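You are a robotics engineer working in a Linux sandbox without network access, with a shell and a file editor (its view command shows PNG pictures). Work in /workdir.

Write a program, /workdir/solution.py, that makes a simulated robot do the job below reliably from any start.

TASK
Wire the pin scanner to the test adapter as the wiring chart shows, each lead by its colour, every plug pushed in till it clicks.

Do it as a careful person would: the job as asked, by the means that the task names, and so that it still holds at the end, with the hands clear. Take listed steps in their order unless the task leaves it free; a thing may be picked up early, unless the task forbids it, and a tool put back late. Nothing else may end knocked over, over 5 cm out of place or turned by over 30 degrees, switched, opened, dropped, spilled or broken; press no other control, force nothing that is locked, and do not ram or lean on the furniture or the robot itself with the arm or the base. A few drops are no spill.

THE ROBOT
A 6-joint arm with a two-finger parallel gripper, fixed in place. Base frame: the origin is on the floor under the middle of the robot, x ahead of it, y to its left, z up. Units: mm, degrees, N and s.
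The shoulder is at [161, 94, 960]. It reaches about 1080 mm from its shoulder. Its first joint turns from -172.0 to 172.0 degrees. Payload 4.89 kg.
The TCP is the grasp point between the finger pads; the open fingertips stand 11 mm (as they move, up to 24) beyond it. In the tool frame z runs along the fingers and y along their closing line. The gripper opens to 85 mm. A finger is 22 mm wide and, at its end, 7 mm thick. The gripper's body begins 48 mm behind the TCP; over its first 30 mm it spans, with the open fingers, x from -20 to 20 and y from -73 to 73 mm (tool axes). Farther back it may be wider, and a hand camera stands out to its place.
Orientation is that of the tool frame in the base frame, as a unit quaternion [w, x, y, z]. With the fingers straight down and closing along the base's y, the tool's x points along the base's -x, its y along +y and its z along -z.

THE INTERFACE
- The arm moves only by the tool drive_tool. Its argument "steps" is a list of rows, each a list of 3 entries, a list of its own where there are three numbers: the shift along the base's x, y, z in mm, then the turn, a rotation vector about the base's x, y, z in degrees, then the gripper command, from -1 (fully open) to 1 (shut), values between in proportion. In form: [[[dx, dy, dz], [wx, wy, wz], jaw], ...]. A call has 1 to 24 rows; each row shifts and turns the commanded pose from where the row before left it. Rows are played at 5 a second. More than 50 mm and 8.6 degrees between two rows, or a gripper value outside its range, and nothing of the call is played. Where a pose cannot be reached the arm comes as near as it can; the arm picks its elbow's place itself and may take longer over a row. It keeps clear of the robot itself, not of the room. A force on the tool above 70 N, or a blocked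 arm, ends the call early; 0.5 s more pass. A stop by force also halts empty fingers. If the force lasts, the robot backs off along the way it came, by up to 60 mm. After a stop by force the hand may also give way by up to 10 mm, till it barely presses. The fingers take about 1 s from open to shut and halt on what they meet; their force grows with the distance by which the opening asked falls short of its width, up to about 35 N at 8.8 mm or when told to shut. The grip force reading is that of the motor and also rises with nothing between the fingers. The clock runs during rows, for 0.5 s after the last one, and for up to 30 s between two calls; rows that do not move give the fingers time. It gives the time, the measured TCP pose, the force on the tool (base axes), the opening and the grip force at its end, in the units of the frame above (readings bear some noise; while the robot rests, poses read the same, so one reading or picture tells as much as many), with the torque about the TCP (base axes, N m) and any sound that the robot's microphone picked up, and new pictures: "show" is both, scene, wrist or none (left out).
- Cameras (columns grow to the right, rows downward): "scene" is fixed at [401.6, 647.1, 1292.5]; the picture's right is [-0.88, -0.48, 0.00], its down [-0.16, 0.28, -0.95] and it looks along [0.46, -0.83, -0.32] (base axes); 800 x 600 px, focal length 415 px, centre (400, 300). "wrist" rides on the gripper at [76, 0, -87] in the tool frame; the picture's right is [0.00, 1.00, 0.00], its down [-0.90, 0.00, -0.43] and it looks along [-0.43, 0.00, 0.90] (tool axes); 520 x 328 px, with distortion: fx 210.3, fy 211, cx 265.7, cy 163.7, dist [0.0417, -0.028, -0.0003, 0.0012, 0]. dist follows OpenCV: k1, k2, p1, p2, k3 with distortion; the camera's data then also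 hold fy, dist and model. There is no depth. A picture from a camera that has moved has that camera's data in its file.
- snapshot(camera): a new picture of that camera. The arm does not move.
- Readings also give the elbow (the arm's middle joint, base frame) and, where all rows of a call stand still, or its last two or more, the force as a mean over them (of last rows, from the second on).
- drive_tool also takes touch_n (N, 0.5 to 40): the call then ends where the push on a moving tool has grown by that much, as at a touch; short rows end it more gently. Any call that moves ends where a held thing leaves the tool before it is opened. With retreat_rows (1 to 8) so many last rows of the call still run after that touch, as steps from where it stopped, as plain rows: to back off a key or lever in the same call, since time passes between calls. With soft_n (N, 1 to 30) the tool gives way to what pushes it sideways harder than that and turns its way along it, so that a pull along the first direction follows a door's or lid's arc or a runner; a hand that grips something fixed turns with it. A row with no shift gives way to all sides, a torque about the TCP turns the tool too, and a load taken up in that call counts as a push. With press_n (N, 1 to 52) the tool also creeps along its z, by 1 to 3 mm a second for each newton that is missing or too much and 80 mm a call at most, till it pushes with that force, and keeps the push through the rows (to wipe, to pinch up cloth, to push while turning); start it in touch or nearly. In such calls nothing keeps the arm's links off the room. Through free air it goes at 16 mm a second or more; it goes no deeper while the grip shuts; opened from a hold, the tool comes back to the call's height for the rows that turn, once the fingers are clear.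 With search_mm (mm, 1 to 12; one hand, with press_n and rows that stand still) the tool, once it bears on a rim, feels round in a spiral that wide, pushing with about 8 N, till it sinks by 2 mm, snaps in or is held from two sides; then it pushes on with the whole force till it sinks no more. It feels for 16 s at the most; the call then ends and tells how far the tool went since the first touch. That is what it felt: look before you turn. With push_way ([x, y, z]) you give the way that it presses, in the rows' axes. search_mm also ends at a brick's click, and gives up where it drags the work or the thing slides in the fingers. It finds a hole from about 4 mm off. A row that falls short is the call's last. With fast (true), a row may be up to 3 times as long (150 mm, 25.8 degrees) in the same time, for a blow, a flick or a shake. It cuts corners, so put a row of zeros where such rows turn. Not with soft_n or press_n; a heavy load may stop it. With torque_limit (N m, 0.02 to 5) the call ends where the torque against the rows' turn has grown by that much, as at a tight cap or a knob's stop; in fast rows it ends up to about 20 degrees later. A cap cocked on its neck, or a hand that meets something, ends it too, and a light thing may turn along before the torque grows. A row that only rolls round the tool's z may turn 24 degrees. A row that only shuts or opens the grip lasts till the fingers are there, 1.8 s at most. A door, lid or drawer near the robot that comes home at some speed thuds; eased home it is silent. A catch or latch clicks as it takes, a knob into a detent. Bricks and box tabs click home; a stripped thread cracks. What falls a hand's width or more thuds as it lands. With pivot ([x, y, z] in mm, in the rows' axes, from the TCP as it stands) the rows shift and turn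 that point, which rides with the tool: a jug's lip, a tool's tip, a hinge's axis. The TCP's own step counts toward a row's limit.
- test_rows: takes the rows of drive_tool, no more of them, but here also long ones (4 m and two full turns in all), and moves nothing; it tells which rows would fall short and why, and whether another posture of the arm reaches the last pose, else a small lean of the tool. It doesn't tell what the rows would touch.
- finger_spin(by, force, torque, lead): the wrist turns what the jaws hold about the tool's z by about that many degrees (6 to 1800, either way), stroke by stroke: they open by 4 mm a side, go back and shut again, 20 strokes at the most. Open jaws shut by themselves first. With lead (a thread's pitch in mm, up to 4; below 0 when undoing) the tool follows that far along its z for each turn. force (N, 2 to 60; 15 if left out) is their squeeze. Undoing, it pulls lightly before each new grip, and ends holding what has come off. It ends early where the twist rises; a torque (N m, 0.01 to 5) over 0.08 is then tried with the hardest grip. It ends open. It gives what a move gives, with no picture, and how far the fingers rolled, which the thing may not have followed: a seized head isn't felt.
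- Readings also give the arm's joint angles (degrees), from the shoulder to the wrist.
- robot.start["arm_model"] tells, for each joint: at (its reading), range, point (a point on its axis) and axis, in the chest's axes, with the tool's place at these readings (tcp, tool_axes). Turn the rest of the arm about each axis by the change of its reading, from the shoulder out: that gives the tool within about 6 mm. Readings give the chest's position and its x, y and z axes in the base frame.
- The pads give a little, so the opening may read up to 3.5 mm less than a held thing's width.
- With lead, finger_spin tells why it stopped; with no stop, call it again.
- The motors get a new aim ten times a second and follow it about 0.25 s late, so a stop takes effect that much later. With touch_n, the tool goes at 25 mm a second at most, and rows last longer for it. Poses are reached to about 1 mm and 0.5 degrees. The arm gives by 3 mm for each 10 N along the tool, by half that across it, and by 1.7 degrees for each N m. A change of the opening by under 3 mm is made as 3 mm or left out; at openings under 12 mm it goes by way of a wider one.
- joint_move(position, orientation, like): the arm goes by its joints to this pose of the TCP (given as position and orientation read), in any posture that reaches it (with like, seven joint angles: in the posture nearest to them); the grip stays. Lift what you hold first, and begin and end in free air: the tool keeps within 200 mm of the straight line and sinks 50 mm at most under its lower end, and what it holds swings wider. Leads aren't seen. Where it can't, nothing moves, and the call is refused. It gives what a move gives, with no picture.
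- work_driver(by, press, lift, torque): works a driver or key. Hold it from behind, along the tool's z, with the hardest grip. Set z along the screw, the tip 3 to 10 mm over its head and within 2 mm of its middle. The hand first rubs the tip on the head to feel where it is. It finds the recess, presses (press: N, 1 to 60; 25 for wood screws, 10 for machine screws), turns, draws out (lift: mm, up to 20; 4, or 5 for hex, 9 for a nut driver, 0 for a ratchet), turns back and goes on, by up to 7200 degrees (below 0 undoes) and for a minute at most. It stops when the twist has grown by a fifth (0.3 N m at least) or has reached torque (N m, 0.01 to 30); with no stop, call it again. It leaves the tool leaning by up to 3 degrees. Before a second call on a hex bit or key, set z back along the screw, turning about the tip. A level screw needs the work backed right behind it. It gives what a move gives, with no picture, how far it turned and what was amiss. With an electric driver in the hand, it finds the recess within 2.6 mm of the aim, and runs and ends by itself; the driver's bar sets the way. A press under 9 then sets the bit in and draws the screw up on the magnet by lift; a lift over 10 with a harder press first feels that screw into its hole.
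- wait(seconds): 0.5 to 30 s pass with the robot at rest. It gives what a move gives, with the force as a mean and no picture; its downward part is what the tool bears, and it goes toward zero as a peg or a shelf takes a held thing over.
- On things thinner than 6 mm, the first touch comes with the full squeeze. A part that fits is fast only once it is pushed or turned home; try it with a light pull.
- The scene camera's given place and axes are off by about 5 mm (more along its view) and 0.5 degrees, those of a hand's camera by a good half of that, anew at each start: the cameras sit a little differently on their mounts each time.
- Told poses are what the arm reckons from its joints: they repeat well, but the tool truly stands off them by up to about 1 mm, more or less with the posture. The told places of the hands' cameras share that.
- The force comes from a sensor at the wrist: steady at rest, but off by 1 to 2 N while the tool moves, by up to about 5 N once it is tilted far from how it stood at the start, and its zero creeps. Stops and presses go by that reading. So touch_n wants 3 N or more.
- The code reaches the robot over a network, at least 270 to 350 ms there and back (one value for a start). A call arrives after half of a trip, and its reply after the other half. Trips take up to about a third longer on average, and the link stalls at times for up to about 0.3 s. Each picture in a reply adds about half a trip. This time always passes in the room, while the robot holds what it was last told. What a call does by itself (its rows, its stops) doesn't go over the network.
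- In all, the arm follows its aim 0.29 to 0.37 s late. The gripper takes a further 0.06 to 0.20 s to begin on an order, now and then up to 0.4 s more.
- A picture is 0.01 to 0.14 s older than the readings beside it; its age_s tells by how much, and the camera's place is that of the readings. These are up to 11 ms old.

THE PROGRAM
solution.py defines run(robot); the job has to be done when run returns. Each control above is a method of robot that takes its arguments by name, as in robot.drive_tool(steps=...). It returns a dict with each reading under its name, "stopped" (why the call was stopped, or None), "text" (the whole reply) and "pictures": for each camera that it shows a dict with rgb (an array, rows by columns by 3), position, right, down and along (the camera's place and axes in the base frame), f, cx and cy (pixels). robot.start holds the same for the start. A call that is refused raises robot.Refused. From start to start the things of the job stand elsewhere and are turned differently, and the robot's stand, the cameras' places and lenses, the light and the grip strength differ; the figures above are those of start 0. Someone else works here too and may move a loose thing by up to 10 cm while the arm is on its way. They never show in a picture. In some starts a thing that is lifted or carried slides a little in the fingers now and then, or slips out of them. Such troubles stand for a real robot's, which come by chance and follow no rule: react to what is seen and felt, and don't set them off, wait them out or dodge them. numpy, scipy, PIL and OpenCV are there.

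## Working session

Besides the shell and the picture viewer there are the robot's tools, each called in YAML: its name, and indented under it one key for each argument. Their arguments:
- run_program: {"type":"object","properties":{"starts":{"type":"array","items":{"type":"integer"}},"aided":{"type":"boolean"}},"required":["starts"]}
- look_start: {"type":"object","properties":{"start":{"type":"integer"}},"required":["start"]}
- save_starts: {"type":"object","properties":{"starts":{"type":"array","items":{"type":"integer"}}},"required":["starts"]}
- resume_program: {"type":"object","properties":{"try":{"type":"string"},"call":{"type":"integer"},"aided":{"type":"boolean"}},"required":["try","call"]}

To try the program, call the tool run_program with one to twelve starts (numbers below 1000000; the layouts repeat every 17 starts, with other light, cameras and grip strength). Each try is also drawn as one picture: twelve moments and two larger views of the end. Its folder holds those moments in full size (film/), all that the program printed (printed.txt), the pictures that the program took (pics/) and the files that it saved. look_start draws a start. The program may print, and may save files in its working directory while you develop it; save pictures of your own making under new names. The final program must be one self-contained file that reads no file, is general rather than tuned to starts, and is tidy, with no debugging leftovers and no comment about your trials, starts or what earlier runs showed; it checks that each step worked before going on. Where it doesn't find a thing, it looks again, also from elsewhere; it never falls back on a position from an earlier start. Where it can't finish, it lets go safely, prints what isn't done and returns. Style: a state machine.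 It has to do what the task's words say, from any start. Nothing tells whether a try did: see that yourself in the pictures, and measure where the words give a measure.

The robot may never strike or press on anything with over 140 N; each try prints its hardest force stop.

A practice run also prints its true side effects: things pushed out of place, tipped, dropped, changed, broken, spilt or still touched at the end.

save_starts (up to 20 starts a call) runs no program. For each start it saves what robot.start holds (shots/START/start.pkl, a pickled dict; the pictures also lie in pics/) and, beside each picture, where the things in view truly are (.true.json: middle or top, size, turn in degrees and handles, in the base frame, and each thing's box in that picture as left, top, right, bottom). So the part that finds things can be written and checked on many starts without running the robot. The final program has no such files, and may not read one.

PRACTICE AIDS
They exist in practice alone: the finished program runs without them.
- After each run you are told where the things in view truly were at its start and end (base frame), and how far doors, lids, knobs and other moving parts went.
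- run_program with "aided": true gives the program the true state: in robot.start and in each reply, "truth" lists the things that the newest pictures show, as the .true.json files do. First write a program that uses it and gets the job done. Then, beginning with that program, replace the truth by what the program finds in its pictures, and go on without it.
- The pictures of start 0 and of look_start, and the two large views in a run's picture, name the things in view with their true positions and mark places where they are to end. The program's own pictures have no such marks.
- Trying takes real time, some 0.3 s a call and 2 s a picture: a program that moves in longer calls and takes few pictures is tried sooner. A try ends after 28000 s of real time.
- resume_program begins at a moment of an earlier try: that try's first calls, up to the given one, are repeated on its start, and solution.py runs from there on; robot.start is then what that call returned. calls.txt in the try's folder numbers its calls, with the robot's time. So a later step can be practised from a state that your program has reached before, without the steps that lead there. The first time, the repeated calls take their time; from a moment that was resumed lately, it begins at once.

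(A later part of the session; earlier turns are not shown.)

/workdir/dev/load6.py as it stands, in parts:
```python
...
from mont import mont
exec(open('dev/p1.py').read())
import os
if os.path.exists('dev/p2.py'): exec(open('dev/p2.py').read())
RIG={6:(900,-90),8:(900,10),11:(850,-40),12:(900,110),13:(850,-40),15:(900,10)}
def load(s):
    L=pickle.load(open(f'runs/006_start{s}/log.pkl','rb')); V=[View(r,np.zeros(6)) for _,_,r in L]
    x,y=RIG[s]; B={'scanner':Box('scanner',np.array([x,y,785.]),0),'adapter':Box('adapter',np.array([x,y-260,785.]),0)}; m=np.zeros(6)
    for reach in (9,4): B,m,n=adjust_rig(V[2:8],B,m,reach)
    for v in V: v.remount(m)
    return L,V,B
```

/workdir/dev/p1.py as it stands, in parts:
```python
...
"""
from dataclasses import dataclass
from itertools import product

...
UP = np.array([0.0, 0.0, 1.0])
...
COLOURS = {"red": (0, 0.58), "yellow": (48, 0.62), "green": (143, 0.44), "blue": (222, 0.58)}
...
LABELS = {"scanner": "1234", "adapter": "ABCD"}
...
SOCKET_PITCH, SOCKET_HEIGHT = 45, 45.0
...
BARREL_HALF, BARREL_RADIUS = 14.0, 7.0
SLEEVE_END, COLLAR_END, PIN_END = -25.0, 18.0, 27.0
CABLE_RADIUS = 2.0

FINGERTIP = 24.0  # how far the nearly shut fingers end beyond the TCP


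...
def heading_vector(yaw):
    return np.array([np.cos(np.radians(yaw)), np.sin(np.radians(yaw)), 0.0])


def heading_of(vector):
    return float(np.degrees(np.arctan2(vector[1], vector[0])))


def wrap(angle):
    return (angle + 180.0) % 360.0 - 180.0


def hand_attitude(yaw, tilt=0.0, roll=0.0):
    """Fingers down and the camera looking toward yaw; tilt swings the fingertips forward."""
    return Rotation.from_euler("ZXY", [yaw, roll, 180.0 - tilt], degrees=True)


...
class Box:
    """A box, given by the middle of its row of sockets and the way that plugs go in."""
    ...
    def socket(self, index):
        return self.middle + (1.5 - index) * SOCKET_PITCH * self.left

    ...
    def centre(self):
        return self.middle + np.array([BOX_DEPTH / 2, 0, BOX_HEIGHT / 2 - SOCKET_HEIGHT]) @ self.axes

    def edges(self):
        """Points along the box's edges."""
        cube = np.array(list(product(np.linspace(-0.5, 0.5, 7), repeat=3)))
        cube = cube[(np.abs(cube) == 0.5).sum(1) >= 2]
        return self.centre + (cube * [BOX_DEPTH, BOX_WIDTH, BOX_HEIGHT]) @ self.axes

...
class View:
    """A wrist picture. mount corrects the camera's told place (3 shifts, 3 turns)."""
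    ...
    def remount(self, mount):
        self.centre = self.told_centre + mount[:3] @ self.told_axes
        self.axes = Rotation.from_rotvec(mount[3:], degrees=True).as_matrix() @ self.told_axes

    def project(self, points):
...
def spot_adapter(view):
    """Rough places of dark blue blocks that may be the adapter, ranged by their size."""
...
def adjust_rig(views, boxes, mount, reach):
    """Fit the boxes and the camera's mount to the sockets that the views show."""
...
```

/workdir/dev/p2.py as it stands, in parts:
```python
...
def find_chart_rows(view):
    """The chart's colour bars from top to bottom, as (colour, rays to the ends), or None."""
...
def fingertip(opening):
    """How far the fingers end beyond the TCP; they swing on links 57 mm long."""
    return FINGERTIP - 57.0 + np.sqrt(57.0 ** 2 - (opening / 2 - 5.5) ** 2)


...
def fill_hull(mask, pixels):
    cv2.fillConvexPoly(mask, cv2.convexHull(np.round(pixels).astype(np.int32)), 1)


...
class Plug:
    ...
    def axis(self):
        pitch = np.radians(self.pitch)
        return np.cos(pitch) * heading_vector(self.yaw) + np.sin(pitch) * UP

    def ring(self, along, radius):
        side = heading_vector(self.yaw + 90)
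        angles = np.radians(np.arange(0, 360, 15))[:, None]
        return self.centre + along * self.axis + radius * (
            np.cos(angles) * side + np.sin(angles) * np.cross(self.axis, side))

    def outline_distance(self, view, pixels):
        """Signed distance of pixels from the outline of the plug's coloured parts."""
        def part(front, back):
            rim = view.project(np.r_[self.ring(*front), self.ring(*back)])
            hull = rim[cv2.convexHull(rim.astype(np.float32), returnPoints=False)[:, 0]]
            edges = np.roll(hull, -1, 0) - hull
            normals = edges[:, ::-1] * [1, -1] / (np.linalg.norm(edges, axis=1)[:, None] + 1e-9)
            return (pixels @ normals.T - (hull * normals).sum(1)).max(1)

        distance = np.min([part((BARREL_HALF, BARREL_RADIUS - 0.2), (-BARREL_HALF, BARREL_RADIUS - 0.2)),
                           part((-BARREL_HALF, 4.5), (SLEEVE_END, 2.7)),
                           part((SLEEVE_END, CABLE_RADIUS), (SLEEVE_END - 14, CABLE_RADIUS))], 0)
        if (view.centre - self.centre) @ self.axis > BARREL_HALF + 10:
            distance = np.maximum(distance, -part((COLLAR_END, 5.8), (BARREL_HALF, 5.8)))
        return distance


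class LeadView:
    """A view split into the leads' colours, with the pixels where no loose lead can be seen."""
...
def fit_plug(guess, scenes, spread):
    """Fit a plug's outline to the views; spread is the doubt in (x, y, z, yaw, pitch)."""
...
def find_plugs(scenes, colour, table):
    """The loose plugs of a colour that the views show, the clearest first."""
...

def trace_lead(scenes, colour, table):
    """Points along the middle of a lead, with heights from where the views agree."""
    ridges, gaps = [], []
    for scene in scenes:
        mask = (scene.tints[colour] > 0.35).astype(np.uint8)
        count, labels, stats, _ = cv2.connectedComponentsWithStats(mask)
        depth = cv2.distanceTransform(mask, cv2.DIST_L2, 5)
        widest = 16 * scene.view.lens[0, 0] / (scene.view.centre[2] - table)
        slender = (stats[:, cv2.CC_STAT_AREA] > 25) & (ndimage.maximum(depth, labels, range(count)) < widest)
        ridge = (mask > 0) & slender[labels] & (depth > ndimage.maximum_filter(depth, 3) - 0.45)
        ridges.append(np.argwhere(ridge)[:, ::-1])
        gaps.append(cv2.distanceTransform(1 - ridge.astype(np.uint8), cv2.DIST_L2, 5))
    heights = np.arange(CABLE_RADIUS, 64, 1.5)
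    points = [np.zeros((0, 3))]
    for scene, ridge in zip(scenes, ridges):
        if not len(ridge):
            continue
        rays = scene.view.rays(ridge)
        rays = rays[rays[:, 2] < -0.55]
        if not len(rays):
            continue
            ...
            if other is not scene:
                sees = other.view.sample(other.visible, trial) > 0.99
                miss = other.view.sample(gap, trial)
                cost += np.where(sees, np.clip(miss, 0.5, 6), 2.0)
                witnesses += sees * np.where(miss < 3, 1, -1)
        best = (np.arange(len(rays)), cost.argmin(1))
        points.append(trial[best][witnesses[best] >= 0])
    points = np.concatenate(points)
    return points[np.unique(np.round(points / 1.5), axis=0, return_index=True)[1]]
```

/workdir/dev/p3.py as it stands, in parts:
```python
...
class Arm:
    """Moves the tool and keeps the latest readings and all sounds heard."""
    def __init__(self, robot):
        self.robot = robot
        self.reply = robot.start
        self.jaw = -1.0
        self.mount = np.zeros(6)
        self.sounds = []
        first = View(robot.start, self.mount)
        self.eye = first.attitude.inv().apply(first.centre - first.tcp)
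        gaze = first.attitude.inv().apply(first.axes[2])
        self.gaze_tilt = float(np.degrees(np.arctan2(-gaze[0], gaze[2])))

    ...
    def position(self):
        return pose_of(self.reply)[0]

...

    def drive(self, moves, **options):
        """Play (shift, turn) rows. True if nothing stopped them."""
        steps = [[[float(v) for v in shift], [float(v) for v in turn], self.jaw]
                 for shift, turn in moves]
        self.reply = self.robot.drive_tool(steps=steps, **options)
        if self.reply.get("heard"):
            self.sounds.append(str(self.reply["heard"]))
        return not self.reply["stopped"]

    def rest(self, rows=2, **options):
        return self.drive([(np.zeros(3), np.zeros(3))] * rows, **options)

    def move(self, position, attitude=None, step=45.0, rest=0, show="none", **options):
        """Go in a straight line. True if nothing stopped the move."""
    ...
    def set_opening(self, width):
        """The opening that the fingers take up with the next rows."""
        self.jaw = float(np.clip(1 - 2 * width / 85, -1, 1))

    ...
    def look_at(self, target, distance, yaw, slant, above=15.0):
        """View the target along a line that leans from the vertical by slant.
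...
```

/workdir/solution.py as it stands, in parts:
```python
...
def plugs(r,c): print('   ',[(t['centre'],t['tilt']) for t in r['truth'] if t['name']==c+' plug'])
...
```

View /workdir/v/b.png

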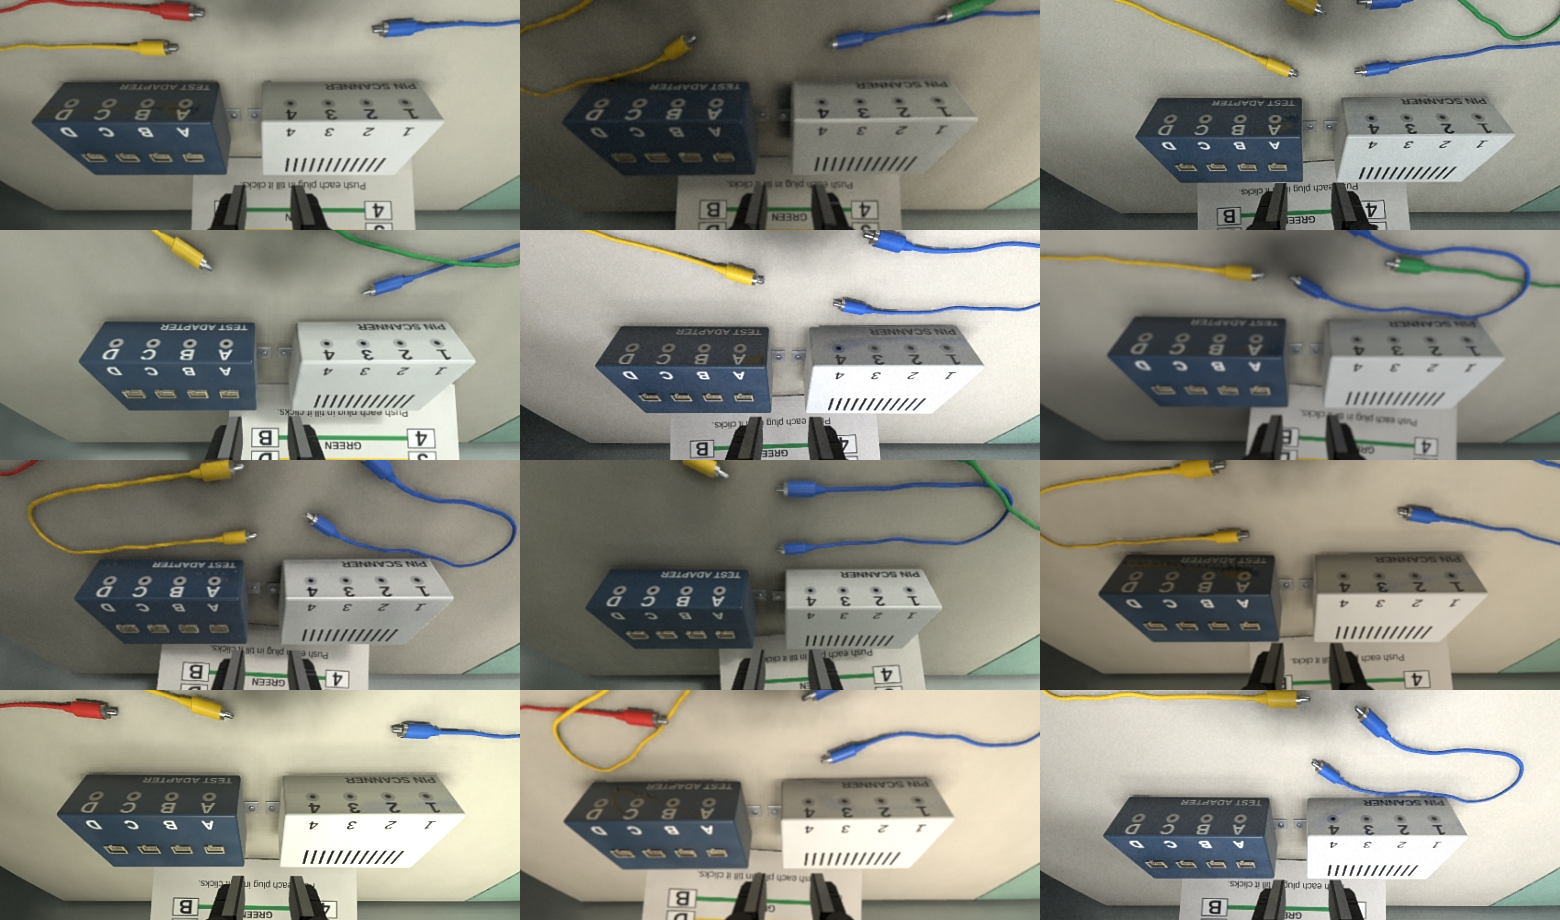

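View /workdir/v/a.png

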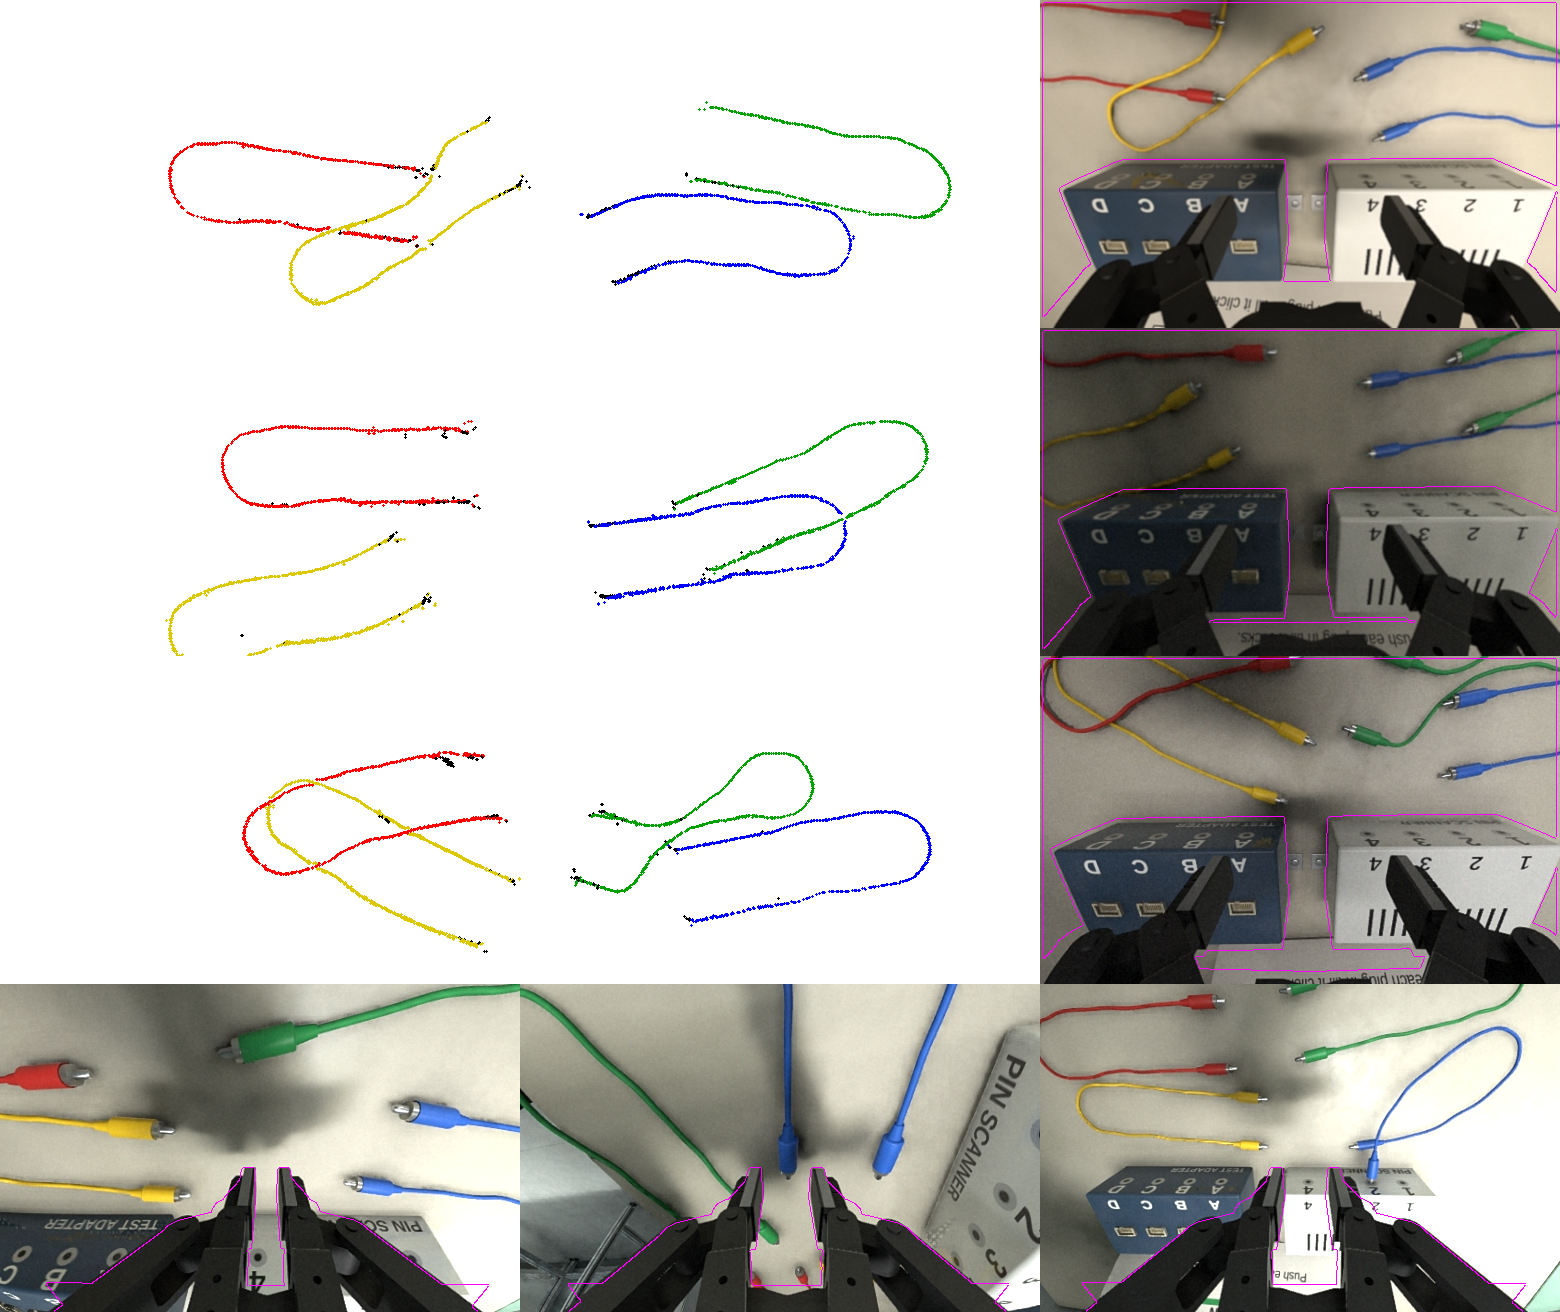

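```bash
cd /workdir; python3 - <<'E'
import re
s=open('dev/p1.py').read()
s=s.replace("from dataclasses import dataclass\n","from dataclasses import dataclass, replace\nfrom enum import Enum, auto\n")
s=s.replace('''    def edges(self):
        """Points along the box's edges."""
        cube = np.array(list(product(np.linspace(-0.5, 0.5, 7), repeat=3)))
        cube = cube[(np.abs(cube) == 0.5).sum(1) >= 2]
''','''    def edges(self):
        """Points along the box's edges."""
        bars = np.array(list(product(np.linspace(-0.5, 0.5, 41), (-0.5, 0.5), (-0.5, 0.5))))
        cube = np.concatenate([np.roll(bars, k, axis=1) for k in range(3)])
''')
open('dev/p1.py','w').write(s)
s=open('dev/p2.py').read()
s=s.replace('''def trace_lead(scenes, colour, table):
    """Points along the middle of a lead, with heights from where the views agree."""''','''def trace_cable(scenes, colour, table, plugs):
    """Points along the middle of a cable, with heights from where the views agree."""''')
s=s.replace('''        ridges.append(np.argwhere(ridge)[:, ::-1])
        gaps.append(cv2.distanceTransform(1 - ridge.astype(np.uint8), cv2.DIST_L2, 5))
''','''        known = np.zeros_like(mask)
        for plug in plugs:
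            if plug.colour == colour:
                fill_hull(known, scene.view.project(np.r_[plug.ring(PIN_END, 9), plug.ring(-18, 9)]))
        ridges.append(np.argwhere(ridge & (known == 0))[:, ::-1])
        gaps.append(cv2.distanceTransform(1 - ridge.astype(np.uint8), cv2.DIST_L2, 5))
''')
s=s.replace('''    return points[np.unique(np.round(points / 1.5), axis=0, return_index=True)[1]]
''','''    points = points[np.unique(np.round(points / 1.5), axis=0, return_index=True)[1]]
    return points[cKDTree(points).query_ball_point(points, 5.0, return_length=True) >= 5]


def follow_cable(plug, points):
    """Points about 8 mm apart along a cable, from its plug on for as far as it can be made out."""
    path, way = [plug.centre + SLEEVE_END * plug.axis], -plug.axis[:2]
    while len(path) < 40:
        offsets = (points - path[-1])[:, :2]
        ranges = np.linalg.norm(offsets, axis=1)
        ahead = (ranges > 6) & (ranges < 32) & (offsets @ way > 0.85 * ranges)
        if not ahead.any():
            break
        path.append(np.median(points[ahead & (ranges < ranges[ahead].min() + 4)], axis=0))
        way = heading_vector(heading_of(path[-1] - path[-2]))[:2]
    return np.array(path)
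''')
s=s.replace('''    def outline_distance(self''','''    def balls(self):
        """The plug's body as rows of (x, y, z, radius)."""
        shape = ((-24, 3), (-18, 4), (-9, 7), (-3, 7), (3, 7), (9, 7), (14, 6), (20, 2.5), (25, 2.5))
        return np.array([[*(self.centre + along * self.axis), radius] for along, radius in shape])

    def outline_distance(self''')
open('dev/p2.py','w').write(s)
E
cat > dev/p4.py <<'E'
# ----------------------------------------------------------------------------- planning

class Hold(Enum):
    FIRM = auto()  # deep and square on the barrel, fit to push the plug home
    LIGHT = auto()  # shallow or leaning on the barrel, only to move the plug to a free spot
    CABLE = auto()  # on the cable, to draw the plug out of a tight spot


@dataclass
class Grip:
    hold: Hold
    centre: np.ndarray  # what comes between the fingers
    floor: float  # the height of the fingers' lowest corner
    yaw: float
    tilt: float = 0.0
    roll: float = 0.0
    opening: float = OPENING

    @property
    def attitude(self):
        return hand_attitude(self.yaw, self.tilt, self.roll)

    @property
    def tcp(self):
        x, y, z = self.attitude.as_matrix().T
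        tips = self.floor + 11 * abs(x[2]) + (self.opening / 2 + 7) * abs(y[2])
        return self.centre + z * ((tips - self.centre[2]) / z[2] - fingertip(self.opening))

    @property
    def wrist_turn(self):
        return abs(self.yaw - heading_of(self.centre))

    def clearance(self, balls, ignore=0):
        """The room between the hand, jaws' gap included, and all but the nearest few balls."""
        x, y, z = self.attitude.inv().apply(balls[:, :3] - self.tcp).T
        height = fingertip(self.opening) - z + balls[:, 3]
        width = self.opening / 2 + np.interp(height, (6, 24, 38, 46, 51, 94), (7, 14, 14, 29, 33, 55))
        depth = np.interp(height, (34, 38, 82, 86), (11, 19.5, 19.5, 38))
        room = np.maximum(np.maximum(np.abs(y) - width, np.abs(x) - depth) - balls[:, 3], -height)
        return float(np.partition(np.r_[room, np.full(ignore + 1, 99.0)], ignore)[ignore])


class Bench:
    """The leads as a set of views shows them, and the ways to get at their plugs."""

    def __init__(self, views, boxes, table, seated):
        self.boxes, self.table, self.seated = boxes, table, seated
        scenes = [LeadView(view, boxes, seated) for view in views]
        self.loose = []
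        for colour in COLOURS:
            count = 2 - sum(plug.colour == colour for plug in seated)
            self.loose += find_plugs(scenes, colour, table)[:count] if count else []
        self.cables = {colour: trace_cable(scenes, colour, table, self.loose) for colour in COLOURS}
        edges = np.concatenate([box.edges() for box in boxes])
        self.fixed = np.concatenate([np.c_[edges, np.zeros(len(edges))]] + [p.balls() for p in seated])

    def from_faces(self, point):
        """How far a point is in front of the boxes, and to the left of their middle."""
        offset = point - np.mean([box.middle for box in self.boxes], axis=0)
        return -offset @ self.boxes[0].inward, offset @ self.boxes[0].left

    def clutter(self, plug, own_path):
        """Balls for all loose things but this plug and this stretch of its cable."""
        balls = [other.balls() for other in self.loose if other is not plug]
        own = cKDTree(np.r_[plug.balls()[:, :2], own_path[:, :2]])
        for colour, points in self.cables.items():
            if colour == plug.colour:
                points = points[own.query(points[:, :2])[0] > 10]
            balls.append(np.c_[points, np.full(len(points), CABLE_RADIUS)])
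        return np.concatenate(balls)

    def grips(self, plug):
        """The grips that keep clear of the boxes and the seated plugs, as (cost, grip)."""
        path = follow_cable(plug, self.cables[plug.colour])
        clutter = self.clutter(plug, path[:7])
        covered = np.sum(cKDTree(plug.balls()[2:, :2]).query(clutter[:, :2])[0] < 4) > 2
        options = []
        for along, opening in product((0, -3, -6, 3), (OPENING, OPENING - 3)):
            grip = Grip(Hold.FIRM, plug.centre + along * plug.axis, self.table, plug.yaw, TILT, 0, opening)
            cost = 0.3 * abs(along) + 0.5 * (OPENING - opening) + 30 * covered + 30 * (abs(plug.pitch) > 7)
            options.append((cost, grip, clutter, 8.0))
        yaws = (plug.yaw, wrap(plug.yaw + 180))
        for along, roll, yaw in product((0, -8, 8, -15, 15), (0, -9, 9, -14, 14, -18, 18), yaws):
            grip = Grip(Hold.LIGHT, plug.centre + along * plug.axis, self.table + (0 if roll else 4),
                        yaw, 0, roll, OPENING - 2)
            cost = 10 + 0.2 * abs(along) + 0.3 * abs(roll) + 2 * (yaw != plug.yaw) + 30 * covered
            options.append((cost, grip, clutter, 3.0 if roll else 2.0))
        for k in range(1, len(path) - 1):
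            yaw = heading_of(path[k - 1] - path[k + 1])
            yaw = wrap(yaw + 180) if abs(yaw) > 100 else yaw
            grip = Grip(Hold.CABLE, path[k], max(self.table, path[k][2] - 12), yaw, opening=14.0)
            options.append((20 + 0.6 * k, grip, self.clutter(plug, path[:k + 7]), 4.0))
        rated = []
        for cost, grip, loose_things, weight in options:
            room = grip.clearance(self.fixed)
            if room > 1 and grip.wrist_turn < WRIST_RANGE:
                crowding = max(0, 2 - grip.clearance(loose_things, ignore=1))
                rated.append((cost + weight * crowding + 2 * max(0, 4 - room), grip))
        return rated

    def free_spot(self, plug, grip):
        """Where to take this grip so that the plug comes to lie in the open."""
        path = follow_cable(plug, self.cables[plug.colour])
        clutter = self.clutter(plug, path[:25])
        anchors = [mate.centre for mate in self.seated if mate.colour == plug.colour]
        if grip.hold is Hold.CABLE:
            pull = heading_of(grip.centre - plug.centre)
            moves = product((45, 65, 90), pull + np.arange(-75, 76, 25), (0,))
        else:
            moves = product((0, 25, 50, 80, 115), range(0, 360, 30), range(-90, 91, 30))

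        def outcome(move):
            length, direction, turn = move
            shift = length * heading_vector(direction)
            moved = replace(grip, centre=grip.centre + shift, yaw=grip.yaw + turn)
            after = Grip(Hold.FIRM, plug.centre + shift, self.table, wrap(plug.yaw + turn), TILT)
            nose = after.centre + 22 * heading_vector(after.yaw)
            room = min(after.clearance(clutter, ignore=1), after.clearance(self.fixed) - 10,
                       np.linalg.norm((clutter[:, :3] - nose)[:, :2], axis=1).min(initial=99) - 4)
            cost = 0.04 * length + 0.04 * abs(turn) + max(0, 18 - room) + 0.3 * max(0, after.wrist_turn - 110)
            for point in (moved.centre, after.centre):
                ahead, aside = self.from_faces(point)
                cost += 0.1 * max(0, 100 - ahead) + 0.3 * (max(0, ahead - 205) + max(0, abs(aside) - 260))
            cost += sum(max(0, np.linalg.norm(after.centre - anchor) - 370) for anchor in anchors)
            blocked = moved.clearance(self.fixed) < 4 or moved.wrist_turn > WRIST_RANGE
            return cost + 1000 * blocked, moved

        return min(map(outcome, moves), key=lambda rated: rated[0])[1]


# ------------------------------------------------------------------------ state machine

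class State(Enum):
    FIND_BOXES = auto()
    READ_CHART = auto()
    SURVEY = auto()
    GRASP = auto()
    SET_DOWN = auto()
    CARRY = auto()
    INSERT = auto()
    PUSH_HOME = auto()
    CHECK = auto()
    FINISH = auto()


class WiringJob:
    """Each state is the method of the same name, and returns the state that follows."""

    def __init__(self, robot):
        self.arm = Arm(robot)
        self.boxes = {}
        self.table = None
        self.chart = {}
        self.seated = []  # (colour, box name) of each plug that has clicked home
        self.tried = []  # the grips tried since the last click
        self.rounds = self.vain_looks = 0
        self.bench = self.plug = self.grip = self.end = self.in_hand = None

    def run(self):
        state = State.FIND_BOXES
        while state:
            state = getattr(self, state.name.lower())()

    # Places.

    @property
    def yaw(self):
        return float(np.mean([box.yaw for box in self.boxes.values()]))

    def on_table(self, ahead, aside):
        """The spot so far in front of the boxes and to the left of their middle."""
        middle = np.mean([box.middle for box in self.boxes.values()], axis=0)
        spot = middle - ahead * heading_vector(self.yaw) + aside * heading_vector(self.yaw + 90)
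        return np.array([*spot[:2], self.table])

    def home(self, end):
        """The plug of this (colour, box name) as it sits in its socket."""
        colour, name = end
        box = self.boxes[name]
        return Plug(colour, box.socket(self.chart[colour][name]) - COLLAR_END * box.inward, box.yaw)

    def end_for(self, plug):
        """The (colour, box name) that a loose plug goes to, so that its lead does not cross itself."""
        free = [(plug.colour, name) for name in self.boxes if (plug.colour, name) not in self.seated]
        for mate in self.bench.loose:
            if mate.colour == plug.colour and mate is not plug:
                side = np.cross(plug.axis + mate.axis, plug.centre - mate.centre)[2]
                return max(free, key=lambda end: side * self.bench.from_faces(self.home(end).centre)[1])
        return min(free, key=lambda end: np.linalg.norm(self.home(end).centre - plug.centre))

    # Moves that several states share.

    def over(self, point):
        return np.array([*point[:2], self.table + TRAVEL_HEIGHT])

    def rise(self):
        if self.arm.position[2] < self.table + TRAVEL_HEIGHT - 5:
            self.arm.move(self.over(self.arm.position), step=20)

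    def let_go(self, opening=OPENING):
        self.arm.set_opening(opening)
        self.arm.rest(2)
        self.rise()

    def touch_down(self, grip):
        """Lower the hand to the grip, or till it touches."""
        overshoot = 3.0 if grip.floor < self.table + 1 else 0.0
        self.arm.move(grip.tcp + 8 * UP, grip.attitude, step=5, touch_n=5) and \
            self.arm.move(grip.tcp - overshoot * UP, grip.attitude, step=2, touch_n=4)

    # States.

    def find_boxes(self):
        arm = self.arm
        chest = np.array(arm.reply["chest position"], float)
        for reach, yaw in product((560, 400), (0, -35, 35)):
            arm.move(chest + reach * heading_vector(yaw) + 120 * UP, hand_attitude(yaw, 30), rest=2, show="wrist")
            to_middle = Rotation.from_euler("z", yaw, degrees=True).apply([-40, 130, -20])
            for place in spot_adapter(arm.view())[:2]:
                if np.linalg.norm(place - chest) > 1300:
                    continue
                view = arm.look_at(place + to_middle, 300, yaw, 45)
                place = min(spot_adapter(view), key=lambda p: np.linalg.norm(p - place), default=place)
                boxes = find_boxes(view, place + to_middle, yaw)
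                if len(boxes) == 2 and self.measure_boxes(view, boxes):
                    return State.READ_CHART
        print("The scanner and the adapter were not found.")
        return State.FINISH

    def measure_boxes(self, view, boxes):
        """View the sockets from several sides to fix their places and the camera's mount."""
        scanner, adapter = boxes["scanner"].middle, boxes["adapter"].middle
        yaw = heading_of(scanner - adapter) - 90
        if np.linalg.norm(scanner - adapter) > 400 or abs(wrap(yaw - boxes["scanner"].yaw)) > 25:
            return False
        looks = ((scanner, 190, yaw - 35, 58), (scanner, 190, yaw + 35, 45),
                 ((scanner + adapter) / 2, 220, yaw, 36, 5),
                 (adapter, 190, yaw - 35, 45), (adapter, 190, yaw + 35, 58))
        views = [view] + [self.arm.look_at(*look) for look in looks]
        mount = self.arm.mount
        for reach in (9, 4):
            boxes, mount, sightings = adjust_rig(views, boxes, mount, reach)
        if sightings < 10:
            return False
        self.boxes, self.arm.mount = boxes, mount
        self.table = float(np.mean([box.middle[2] for box in boxes.values()])) - SOCKET_HEIGHT
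        return True

    def read_chart(self):
        for aside, distance in ((0, 370), (0, 320), (-90, 370), (90, 370), (0, 480), (-220, 420), (220, 420)):
            view = self.arm.look_at(self.on_table(-270, aside) + 133 * UP, distance, self.yaw, 63)
            rows = find_chart_rows(view)
            self.chart = rows and read_chart(view, rows)
            if self.chart:
                return State.SURVEY
        print("The wiring chart could not be read.")
        return State.FINISH

    def survey(self):
        """Map the leads, and choose the next plug and how to grip it."""
        if len(self.seated) == 2 * len(COLOURS) or self.arm.heard("pop"):
            return State.CHECK
        self.rounds += 1
        if self.rounds > MOST_ROUNDS or self.vain_looks > 3:
            return State.FINISH
        self.arm.set_opening(OPENING)
        spread = 1 + 0.4 * self.vain_looks
        side = 1 if (self.arm.position - self.on_table(0, 0)) @ heading_vector(self.yaw + 90) > 0 else -1
        views = [self.arm.look_at(self.on_table(ahead, side * spread * aside), 255, self.yaw, 0, 20)
                 for ahead, aside in ((115, 150), (215, 70), (215, -70), (115, -150))]
        self.bench = Bench(views, list(self.boxes.values()), self.table, [self.home(end) for end in self.seated])

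        choices = []
        for plug in self.bench.loose:
            for cost, grip in self.bench.grips(plug):
                repeats = sum(old.hold is grip.hold and np.linalg.norm(old.centre - grip.centre) < 12
                              for old in self.tried)
                cost += 12 * repeats + 0.25 * self.bench.from_faces(plug.centre)[0] + 300 * max(0, plug.misfit - 0.07)
                choices.append((cost, plug, grip))
        if not choices:
            self.vain_looks += 1
            return State.SURVEY
        self.vain_looks = 0
        _, self.plug, self.grip = min(choices, key=lambda choice: choice[0])
        self.end = self.end_for(self.plug)
        return State.GRASP

    def grasp(self):
        arm, plug, grip = self.arm, self.plug, self.grip
        self.tried.append(grip)
        arm.set_opening(grip.opening)
        arm.move(self.over(grip.tcp), grip.attitude)
        arm.move(grip.tcp + 40 * UP, grip.attitude, step=20, rest=2, show="wrist")
        if not arm.is_at(grip.tcp + 40 * UP, grip.attitude):
            self.rise()
            return State.SURVEY
        if grip.hold is not Hold.CABLE:
            scene = LeadView(arm.view(), self.bench.boxes, self.bench.seated)
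            plug = fit_plug(plug, [scene], np.array([4, 4, 0.3, 6, 1]))
            if (not plug or plug.misfit > 0.2 or np.linalg.norm(plug.centre - self.plug.centre) > 5
                    or abs(wrap(plug.yaw - self.plug.yaw)) > 10):
                self.rise()
                return State.SURVEY
            grip = replace(grip, centre=grip.centre + plug.centre - self.plug.centre,
                           yaw=grip.yaw + wrap(plug.yaw - self.plug.yaw))
        self.touch_down(grip)
        if arm.position[2] > grip.tcp[2] + 7:
            self.rise()
            return State.SURVEY
        arm.set_opening(0)
        arm.rest(3, show="wrist")
        least, most = (2.0, 11.0) if grip.hold is Hold.CABLE else (2.0, 17.0)
        if not least < arm.opening < most:
            self.let_go(grip.opening)
            return State.SURVEY
        self.in_hand = arm.attitude.inv().apply([*plug.centre[:2], self.table + BARREL_RADIUS] - arm.position)
        deep = arm.position[2] < grip.tcp[2] + 3
        return State.CARRY if grip.hold is Hold.FIRM and deep and self.holds_barrel() else State.SET_DOWN

    def holds_barrel(self):
        return abs(self.arm.opening - 2 * BARREL_RADIUS) < 1.0

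    def set_down(self):
        """Take what is held to a free spot and leave it there."""
        arm = self.arm
        spot = self.bench.free_spot(self.plug, self.grip)
        if self.grip.hold is Hold.CABLE:
            arm.move(arm.position + 20 * UP, step=10)
            arm.move(spot.tcp + 20 * UP, step=5, touch_n=6)
            arm.move(arm.position - 16 * UP, step=5, touch_n=4)
        else:
            self.rise()
            arm.move(self.over(spot.tcp), spot.attitude, step=25)
            arm.move(spot.tcp + 30 * UP, spot.attitude, step=20)
            arm.move(spot.tcp + UP, spot.attitude, step=4, touch_n=4)
        self.let_go(self.grip.opening)
        return State.SURVEY

    def tcp_at_home(self):
        home = self.home(self.end)
        return np.array([*home.centre[:2], self.table + SOCKET_HEIGHT + 0.7]) \
            - hand_attitude(home.yaw, TILT).apply(self.in_hand)

    def held_plug(self):
        """The plug as the camera sees it in the fingers, and how far it seems to have slid."""
        arm = self.arm
        guess = Plug(self.plug.colour, arm.position + arm.attitude.apply(self.in_hand), self.home(self.end).yaw)
        plug = fit_plug(guess, [LeadView(arm.view())], np.array([5, 5, 0.1, 3, 0.5]))
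        return plug, plug and (plug.centre - guess.centre) @ guess.axis

    def carry(self):
        """Bring the plug before its socket."""
        arm, home = self.arm, self.home(self.end)
        attitude = hand_attitude(home.yaw, TILT)
        before = self.tcp_at_home() - 22 * home.axis
        self.rise()
        if self.holds_barrel():
            arm.move(self.over(before - 25 * home.axis), attitude, step=25)
        if self.holds_barrel():
            arm.move(before + 20 * UP, attitude, step=20)
            arm.move(before, attitude, step=5, rest=1, show="wrist", touch_n=6)
        if arm.opening < 2:
            self.let_go()
            return State.SURVEY
        return State.INSERT if self.holds_barrel() and arm.is_at(before, attitude) else State.SET_DOWN

    def insert(self):
        arm, home = self.arm, self.home(self.end)
        attitude = hand_attitude(home.yaw, TILT)
        arm.heard("snap")
        for drop in (0.0, 3.0, -3.0):
            arm.move(self.tcp_at_home() - 13 * home.axis + drop * UP, attitude, step=5, rest=1)
            arm.rest(10, press_n=20, search_mm=5, push_way=home.axis.tolist(), show="wrist")
            if arm.heard("snap"):
                self.seated.append(self.end)
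                self.tried.clear()
                self.let_go()
                return State.SURVEY
            arm.move(arm.position - 14 * home.axis, step=5)
            if not self.holds_barrel():
                break
        arm.move(arm.position - 10 * home.axis, step=10)
        return State.SET_DOWN

    def push_home(self):
        return State.SURVEY

    def check(self):
        """See that each plug that has clicked still sits in its socket."""
        for name, box in self.boxes.items():
            views = [self.arm.look_at(box.middle - COLLAR_END * box.inward + aside * box.left, 175, box.yaw, 17, 18)
                     for aside in (40, -40)]
            scenes = [LeadView(view, self.boxes.values()) for view in views]
            for end in [end for end in self.seated if end[1] == name]:
                home = self.home(end)
                plug = fit_plug(home, scenes, np.array([4, 4, 0.5, 3, 1]))
                if not plug or plug.misfit > 0.3 or np.linalg.norm(plug.centre - home.centre) > 4:
                    self.seated.remove(end)
        return State.FINISH if len(self.seated) == 2 * len(COLOURS) else State.SURVEY

    def finish(self):
        """Leave the hand open and clear of the bench, and say what is not done."""
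        if self.boxes:
            self.let_go()
            self.arm.move(self.on_table(220, 0) + 260 * UP, hand_attitude(self.yaw))
        missing = [f"the {colour} lead at the {name}" for colour, name in product(COLOURS, LABELS)
                   if (colour, name) not in self.seated]
        print("Not plugged in: " + ", ".join(missing) + "." if missing else "All plugs have clicked home.")


def run(robot):
    WiringJob(robot).run()
E
python3 - <<'E'
s=open('/workdir/dev/p1.py').read()
s=s.replace('''FINGERTIP = 24.0  # how far the nearly shut fingers end beyond the TCP
''','''# The hand and how it works.
FINGERTIP = 24.0  # how far the nearly shut fingers end beyond the TCP
OPENING = 22.0  # the opening that straddles a barrel
TILT = 10.0  # the hand leans back from the pin, which keeps it off the boxes and adds reach
WRIST_RANGE = 150.0
TRAVEL_HEIGHT = 120.0  # of the TCP over the table; the fingers then pass over the boxes
MOST_ROUNDS = 40
''')
open('/workdir/dev/p1.py','w').write(s)
s=open('/workdir/dev/p3.py').read()
s=s.replace('''    def drive(self, moves''','''    def is_at(self, position, attitude):
        turn = (attitude * self.attitude.inv()).magnitude()
        return np.linalg.norm(position - self.position) < 4 and np.degrees(turn) < 3

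    def heard(self, sound):
        """Whether this sound has come since the last time that it was asked for."""
        heard = sound in self.sounds
        self.sounds = self.sounds.replace(sound, "")
        return heard

    def drive(self, moves''')
s=s.replace('self.sounds = []','self.sounds = ""').replace('''        if self.reply.get("heard"):
            self.sounds.append(str(self.reply["heard"]))
''','''        self.sounds += str(self.reply.get("heard") or "")
''')
open('/workdir/dev/p3.py','w').write(s)
E
cat > dev/rec.py <<'E'


import pickle as _pickle, time as _time, traceback as _tb
_LOG=[]; _TXT=[]
def _say(*a): _TXT.append(' '.join(str(x) for x in a))
def _pack(r):
    r=dict(r)
    if r.get('pictures'):
        r['pictures']={k:dict(p,rgb=np.asarray(p['rgb'],np.uint8)) for k,p in r['pictures'].items()}
    return r
class _Rec:
    def __init__(s, robot):
        s._r=robot; s.start=robot.start; s.Refused=robot.Refused; _LOG.append(('start',{},_pack(robot.start)))
    def __getattr__(s,name):
        f=getattr(s._r,name)
        def g(**k):
            r=f(**k); _LOG.append((name,k,_pack(r)))
            if r.get('heard') or (r.get('stopped') and 'touch' not in str(r['stopped'])[:40]) or 'search_mm' in k:
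                _say('     #',len(_LOG)-1,'heard',r.get('heard'),'|',str(r.get('stopped'))[:70],'|',r.get('the tool went since the first touch'),r.get('position'),r.get('ft_force'),r.get('grip_width'))
            return r
        return g
_SEQ=[]
def _wrap(name):
    f=getattr(WiringJob,name)
    def g(j):
        i0=len(_LOG); t0=_time.process_time(); s=f(j); x=''
        if name=='find_boxes' and j.boxes: x=f"{[(b.middle.round(1).tolist(),round(b.yaw,1)) for b in j.boxes.values()]} mount {j.arm.mount.round(2).tolist()}"
        if s is State.GRASP:
            p,q=j.plug,j.grip
            x=f"n={len(j.bench.loose)} {j.end} at {p.centre.round(0)} yaw {p.yaw:.0f} pitch {p.pitch:.0f} m {p.misfit:.2f} {q.hold.name} d={np.linalg.norm(q.centre-p.centre):.0f} roll {q.roll} op {q.opening}"
            _SEQ.append(p.colour[0]+{'FIRM':'','LIGHT':'L','CABLE':'C'}.get(q.hold.name,'?'))
        if name=='grasp':
            x=f"w {j.arm.opening} z {j.arm.position[2]-j.grip.tcp[2]:.1f} inhand {None if j.in_hand is None else np.round(j.in_hand,1)}"
            if s is State.SURVEY: _SEQ[-1]+='-miss'
            elif s is State.SET_DOWN and j.grip.hold is Hold.FIRM: _SEQ[-1]+='-poor'
        if name=='carry':
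            if s is State.INSERT:
                p,a=j.held_plug(); x=p and f"slid {a:.1f} m {p.misfit:.2f}"
            else: _SEQ[-1]+='-lost'
        if name=='insert' and s is not State.SURVEY: _SEQ[-1]+='-'+s.name
        if name=='check': _SEQ.append('check%d'%len(j.seated))
        _say(f"{j.arm.reply['t']:.0f}s [{i0}-{len(_LOG)-1}] cpu {_time.process_time()-t0:.1f} {name}->{s and s.name}",x)
        _STATE.append((name,i0,len(_LOG)-1,dict(boxes={n:(b.middle,b.yaw) for n,b in j.boxes.items()},mount=j.arm.mount,table=j.table,chart=j.chart,seated=list(j.seated),end=j.end,in_hand=j.in_hand)))
        return s
    setattr(WiringJob,name,g)
_STATE=[]
for _s in State: _wrap(_s.name.lower())
_run=run
def run(robot):
    try: _run(_Rec(robot))
    except Exception: print(_tb.format_exc()[-900:])
    finally:
        print(' '.join(_SEQ), 't=%.0f'%_LOG[-1][2].get('t',0))
        _pickle.dump((_LOG,_STATE),open('log.pkl','wb')); open('trace.txt','w').write('\n'.join(_TXT)+'\n')
E
cat > dev/build.sh <<'E'
#!/bin/bash
cd /workdir
python3 - "$1" <<'P'
import sys
parts=[open(f'dev/p{i}.py').read().strip('\n') for i in (1,2,3,4)]
s='\n\n\n'.join(parts)+'\n'
open('dev/clean.py','w').write(s)
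if sys.argv[1]!='final': s+=open('dev/rec.py').read()
open('solution.py','w').write(s)
P
python3 -c "import ast;ast.parse(open('/workdir/solution.py').read())"
E
chmod +x dev/build.sh; dev/build.sh
cat > dev/t7.py <<'E'
import pickle,sys,time; sys.path.insert(0,'dev')
from clean import *
RIG={6:(900,-90),8:(900,10),11:(850,-40),12:(900,110),13:(850,-40),15:(900,10)}
for s in RIG:
    L=pickle.load(open(f'runs/006_start{s}/log.pkl','rb')); V=[View(r,np.zeros(6)) for _,_,r in L]
    x,y=RIG[s]; B={'scanner':Box('scanner',np.array([x,y,785.]),0),'adapter':Box('adapter',np.array([x,y-260,785.]),0)}; m=np.zeros(6)
    for reach in (9,4): B,m,n=adjust_rig(V[2:8],B,m,reach)
    for v in V: v.remount(m)
    t0=time.time(); b=Bench(V[9:12],list(B.values()),739.5,[]); print(s,time.time()-t0)
    for p in b.loose:
        t0=time.time(); g=b.grips(p); t1=time.time()
        if not g: print('  none',p); continue
        c,q=min(g,key=lambda x:x[0]); sp=b.free_spot(p,q) if q.hold is not Hold.FIRM else None
        print('  ',p.colour,np.round(b.from_faces(p.centre)),round(p.yaw),len(follow_cable(p,b.cables[p.colour])),round(c,1),q.hold.name,q.roll,q.opening,round(np.linalg.norm(q.centre-p.centre)),sp and (np.round(b.from_faces(sp.centre)),round(sp.yaw)),round(t1-t0,2),round(time.time()-t1,2))
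E
python3 dev/t7.py
```

```text
6 1.8970746994018555
   red [172. -78.] 101 40 0.0 FIRM 0 22.0 0 None 0.05 0.0
   yellow [101. -89.] 95 40 0.0 FIRM 0 22.0 0 None 0.05 0.0
   yellow [ 29. -83.] 95 40 22.5 LIGHT -18 20.0 8 (array([130., -17.]), 95) 0.04 0.16
   green [159.  78.] -87 33 0.0 FIRM 0 22.0 0 None 0.04 0.0
   blue [126. 158.] -100 40 0.0 FIRM 0 22.0 0 None 0.05 0.0
   blue [ 55. 146.] -100 40 12.7 LIGHT 9 20.0 0 (array([113.,  46.]), -100) 0.04 0.16
8 3.1126060485839844
   red [  79. -116.] 82 40 26.0 CABLE 0.0 14.0 112 (array([ 150., -262.]), 73) 0.05 0.01
   red [ 151. -107.] 83 40 20.6 CABLE 0.0 14.0 34 (array([ 200., -146.]), 81) 0.06 0.01
   yellow [196. -39.] 117 40 0.0 FIRM 0 22.0 0 None 0.06 0.0
   yellow [132.  -7.] 117 40 0.0 FIRM 0 22.0 0 None 0.06 0.0
   green [211. 195.] -101 40 0.0 FIRM 0 22.0 0 None 0.06 0.0
   green [140. 181.] -101 40 15.4 LIGHT 18 20.0 0 (array([165., 181.]), -101) 0.05 0.17
   blue [ 40. 103.] -66 40 15.4 LIGHT 18 20.0 0 (array([155., 103.]), -66) 0.05 0.21
   blue [106.  75.] -67 40 0.0 FIRM 0 22.0 0 None 0.07 0.0
11 3.2580690383911133
   red [ 147. -141.] 63 19 19.7 LIGHT 18 20.0 8 (array([ 187., -109.]), 63) 0.03 0.17
   red [  81. -173.] 69 28 20.0 LIGHT 0 20.0 0 (array([  81., -253.]), 69) 0.04 0.16
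   yellow [105.  -2.] 70 40 0.0 FIRM 0 22.0 0 None 0.05 0.0
   yellow [ 37. -26.] 70 40 14.2 LIGHT -14 20.0 0 (array([ 77., -95.]), 40) 0.05 0.17
   green [155.  21.] -72 25 0.0 FIRM 0 22.0 0 None 0.04 0.0
   green [223.  -2.] -73 1 0.0 FIRM 0 22.0 0 None 0.02 0.0
   blue [119. 103.] -89 40 0.0 FIRM 0 22.0 0 None 0.05 0.0
   blue [ 48. 105.] -88 40 12.7 LIGHT 9 20.0 0 (array([ 73., 105.]), -28) 0.05 0.17
12 5.174765586853027
   red [147. -57.] 90 40 0.0 FIRM 0 22.0 0 None 0.05 0.0
   red [218. -58.] 91 40 0.0 FIRM 0 22.0 0 None 0.05 0.0
   yellow [ 108. -133.] 118 40 0.0 FIRM 0 22.0 0 None 0.05 0.0
   yellow [  43. -101.] 117 40 14.2 LIGHT -14 20.0 0 (array([101.,  -1.]), 87) 0.05 0.17
   green [147. 161.] -68 40 17.3 LIGHT 18 20.0 8 (array([193., 194.]), -68) 0.05 0.17
   green [ 80. 194.] -68 40 18.2 LIGHT 18 20.0 0 (array([101., 182.]), -68) 0.05 0.19
   blue [51. 89.] -81 40 12.7 LIGHT 9 20.0 0 (array([109., -10.]), -81) 0.06 0.18
   blue [122.  78.] -83 40 0.0 FIRM 0 22.0 0 None 0.06 0.0
13 2.0477588176727295
   red [162. -76.] 107 40 0.0 FIRM 0 22.0 0 None 0.05 0.0
   red [ 226. -109.] -82 1 0.0 FIRM 0 22.0 0 None 0.02 0.0
   yellow [100. -35.] 90 40 0.0 FIRM 0 22.0 0 None 0.05 0.0
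   yellow [ 29. -39.] 82 40 21.4 LIGHT -18 20.0 15 (array([146., -54.]), 52) 0.04 0.16
   green [212. 145.] -74 4 0.0 FIRM 0 22.0 0 None 0.02 0.0
   green [143. 164.] -74 26 0.0 FIRM 0 22.0 0 None 0.06 0.0
   blue [115.  70.] -105 40 0.0 FIRM 0 22.0 0 None 0.05 0.0
   blue [45. 52.] -105 28 14.2 LIGHT 14 20.0 0 (array([145.,  -6.]), -105) 0.03 0.16
15 2.4519972801208496
   red [159. -29.] 98 40 0.0 FIRM 0 22.0 0 None 0.08 0.0
   red [224. -51.] 98 40 0.0 FIRM 0 22.0 0 None 0.08 0.0
   yellow [ 98. -14.] 66 30 0.0 FIRM 0 22.0 0 None 0.07 0.0
   yellow [ 33. -48.] 71 30 17.0 LIGHT -18 20.0 8 (array([  93., -155.]), 41) 0.06 0.24
   green [163.  86.] -108 40 0.0 FIRM 0 22.0 0 None 0.08 0.0
   green [94. 63.] -108 40 0.0 FIRM 0 22.0 0 None 0.08 0.0
   blue [ 56. 175.] -79 40 2.4 FIRM 0 19.0 3 None 0.07 0.0
   blue [127. 162.] -79 40 20.6 CABLE 0.0 14.0 32 (array([121., 237.]), -78) 0.08 0.02
```

```bash
cd /workdir; sed -i 's/- balls\[:, 3\], -height)/- balls[:, 3], 2 - height)/; s/0.1 \* max(0, 100 - ahead)/0.1 * max(0, 70 - ahead)/; s/cost = 0.04 \* length + 0.04 \* abs(turn)/cost = 0.07 * length + 0.04 * abs(turn)/' dev/p4.py; dev/build.sh; python3 dev/t7.py | grep -v FIRM
```

```text
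6 1.6402032375335693
   yellow [ 29. -83.] 95 40 22.5 LIGHT -18 20.0 8 (array([ 73., -50.]), 35) 0.04 0.15
   blue [ 55. 146.] -100 40 12.7 LIGHT 9 20.0 0 (array([ 80., 146.]), -40) 0.04 0.15
8 2.721587896347046
   red [  79. -116.] 82 40 26.0 CABLE 0.0 14.0 112 (array([ 150., -262.]), 73) 0.05 0.01
   red [ 151. -107.] 83 40 20.6 CABLE 0.0 14.0 34 (array([ 200., -146.]), 81) 0.05 0.01
   green [140. 181.] -101 40 13.0 LIGHT 0 20.0 0 (array([165., 181.]), -101) 0.05 0.16
   blue [ 40. 103.] -66 40 15.4 LIGHT 18 20.0 0 (array([61., 90.]), -6) 0.04 0.17
11 2.922131061553955
   red [ 147. -141.] 63 19 16.0 LIGHT 0 20.0 0 (array([ 190., -116.]), 63) 0.03 0.15
   red [  81. -173.] 69 28 16.0 LIGHT 0 20.0 0 (array([  81., -253.]), 69) 0.04 0.15
   yellow [ 37. -26.] 70 40 14.2 LIGHT -14 20.0 0 (array([ 59., -39.]), 10) 0.04 0.15
   blue [ 48. 105.] -88 40 12.7 LIGHT 9 20.0 0 (array([69., 92.]), -28) 0.04 0.15
12 5.019335508346558
   yellow [  43. -101.] 117 40 14.2 LIGHT -14 20.0 0 (array([ 86., -76.]), 87) 0.04 0.16
   green [147. 161.] -68 40 15.4 LIGHT 18 20.0 0 (array([190., 186.]), -68) 0.05 0.16
   green [ 80. 194.] -68 40 15.4 LIGHT 18 20.0 0 (array([101., 182.]), -68) 0.05 0.16
   blue [51. 89.] -81 40 12.7 LIGHT 9 20.0 0 (array([ 73., 102.]), -21) 0.05 0.17
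13 1.9706528186798096
   yellow [ 29. -39.] 82 40 21.4 LIGHT -18 20.0 15 (array([ 56., -54.]), -8) 0.04 0.16
   blue [45. 52.] -105 28 14.2 LIGHT 14 20.0 0 (array([70., 52.]), -15) 0.03 0.16
15 2.2680063247680664
   yellow [ 33. -48.] 71 30 17.0 LIGHT -18 20.0 8 (array([ 79., -80.]), 41) 0.04 0.16
   blue [127. 162.] -79 40 20.6 CABLE 0.0 14.0 32 (array([121., 237.]), -78) 0.05 0.01
```

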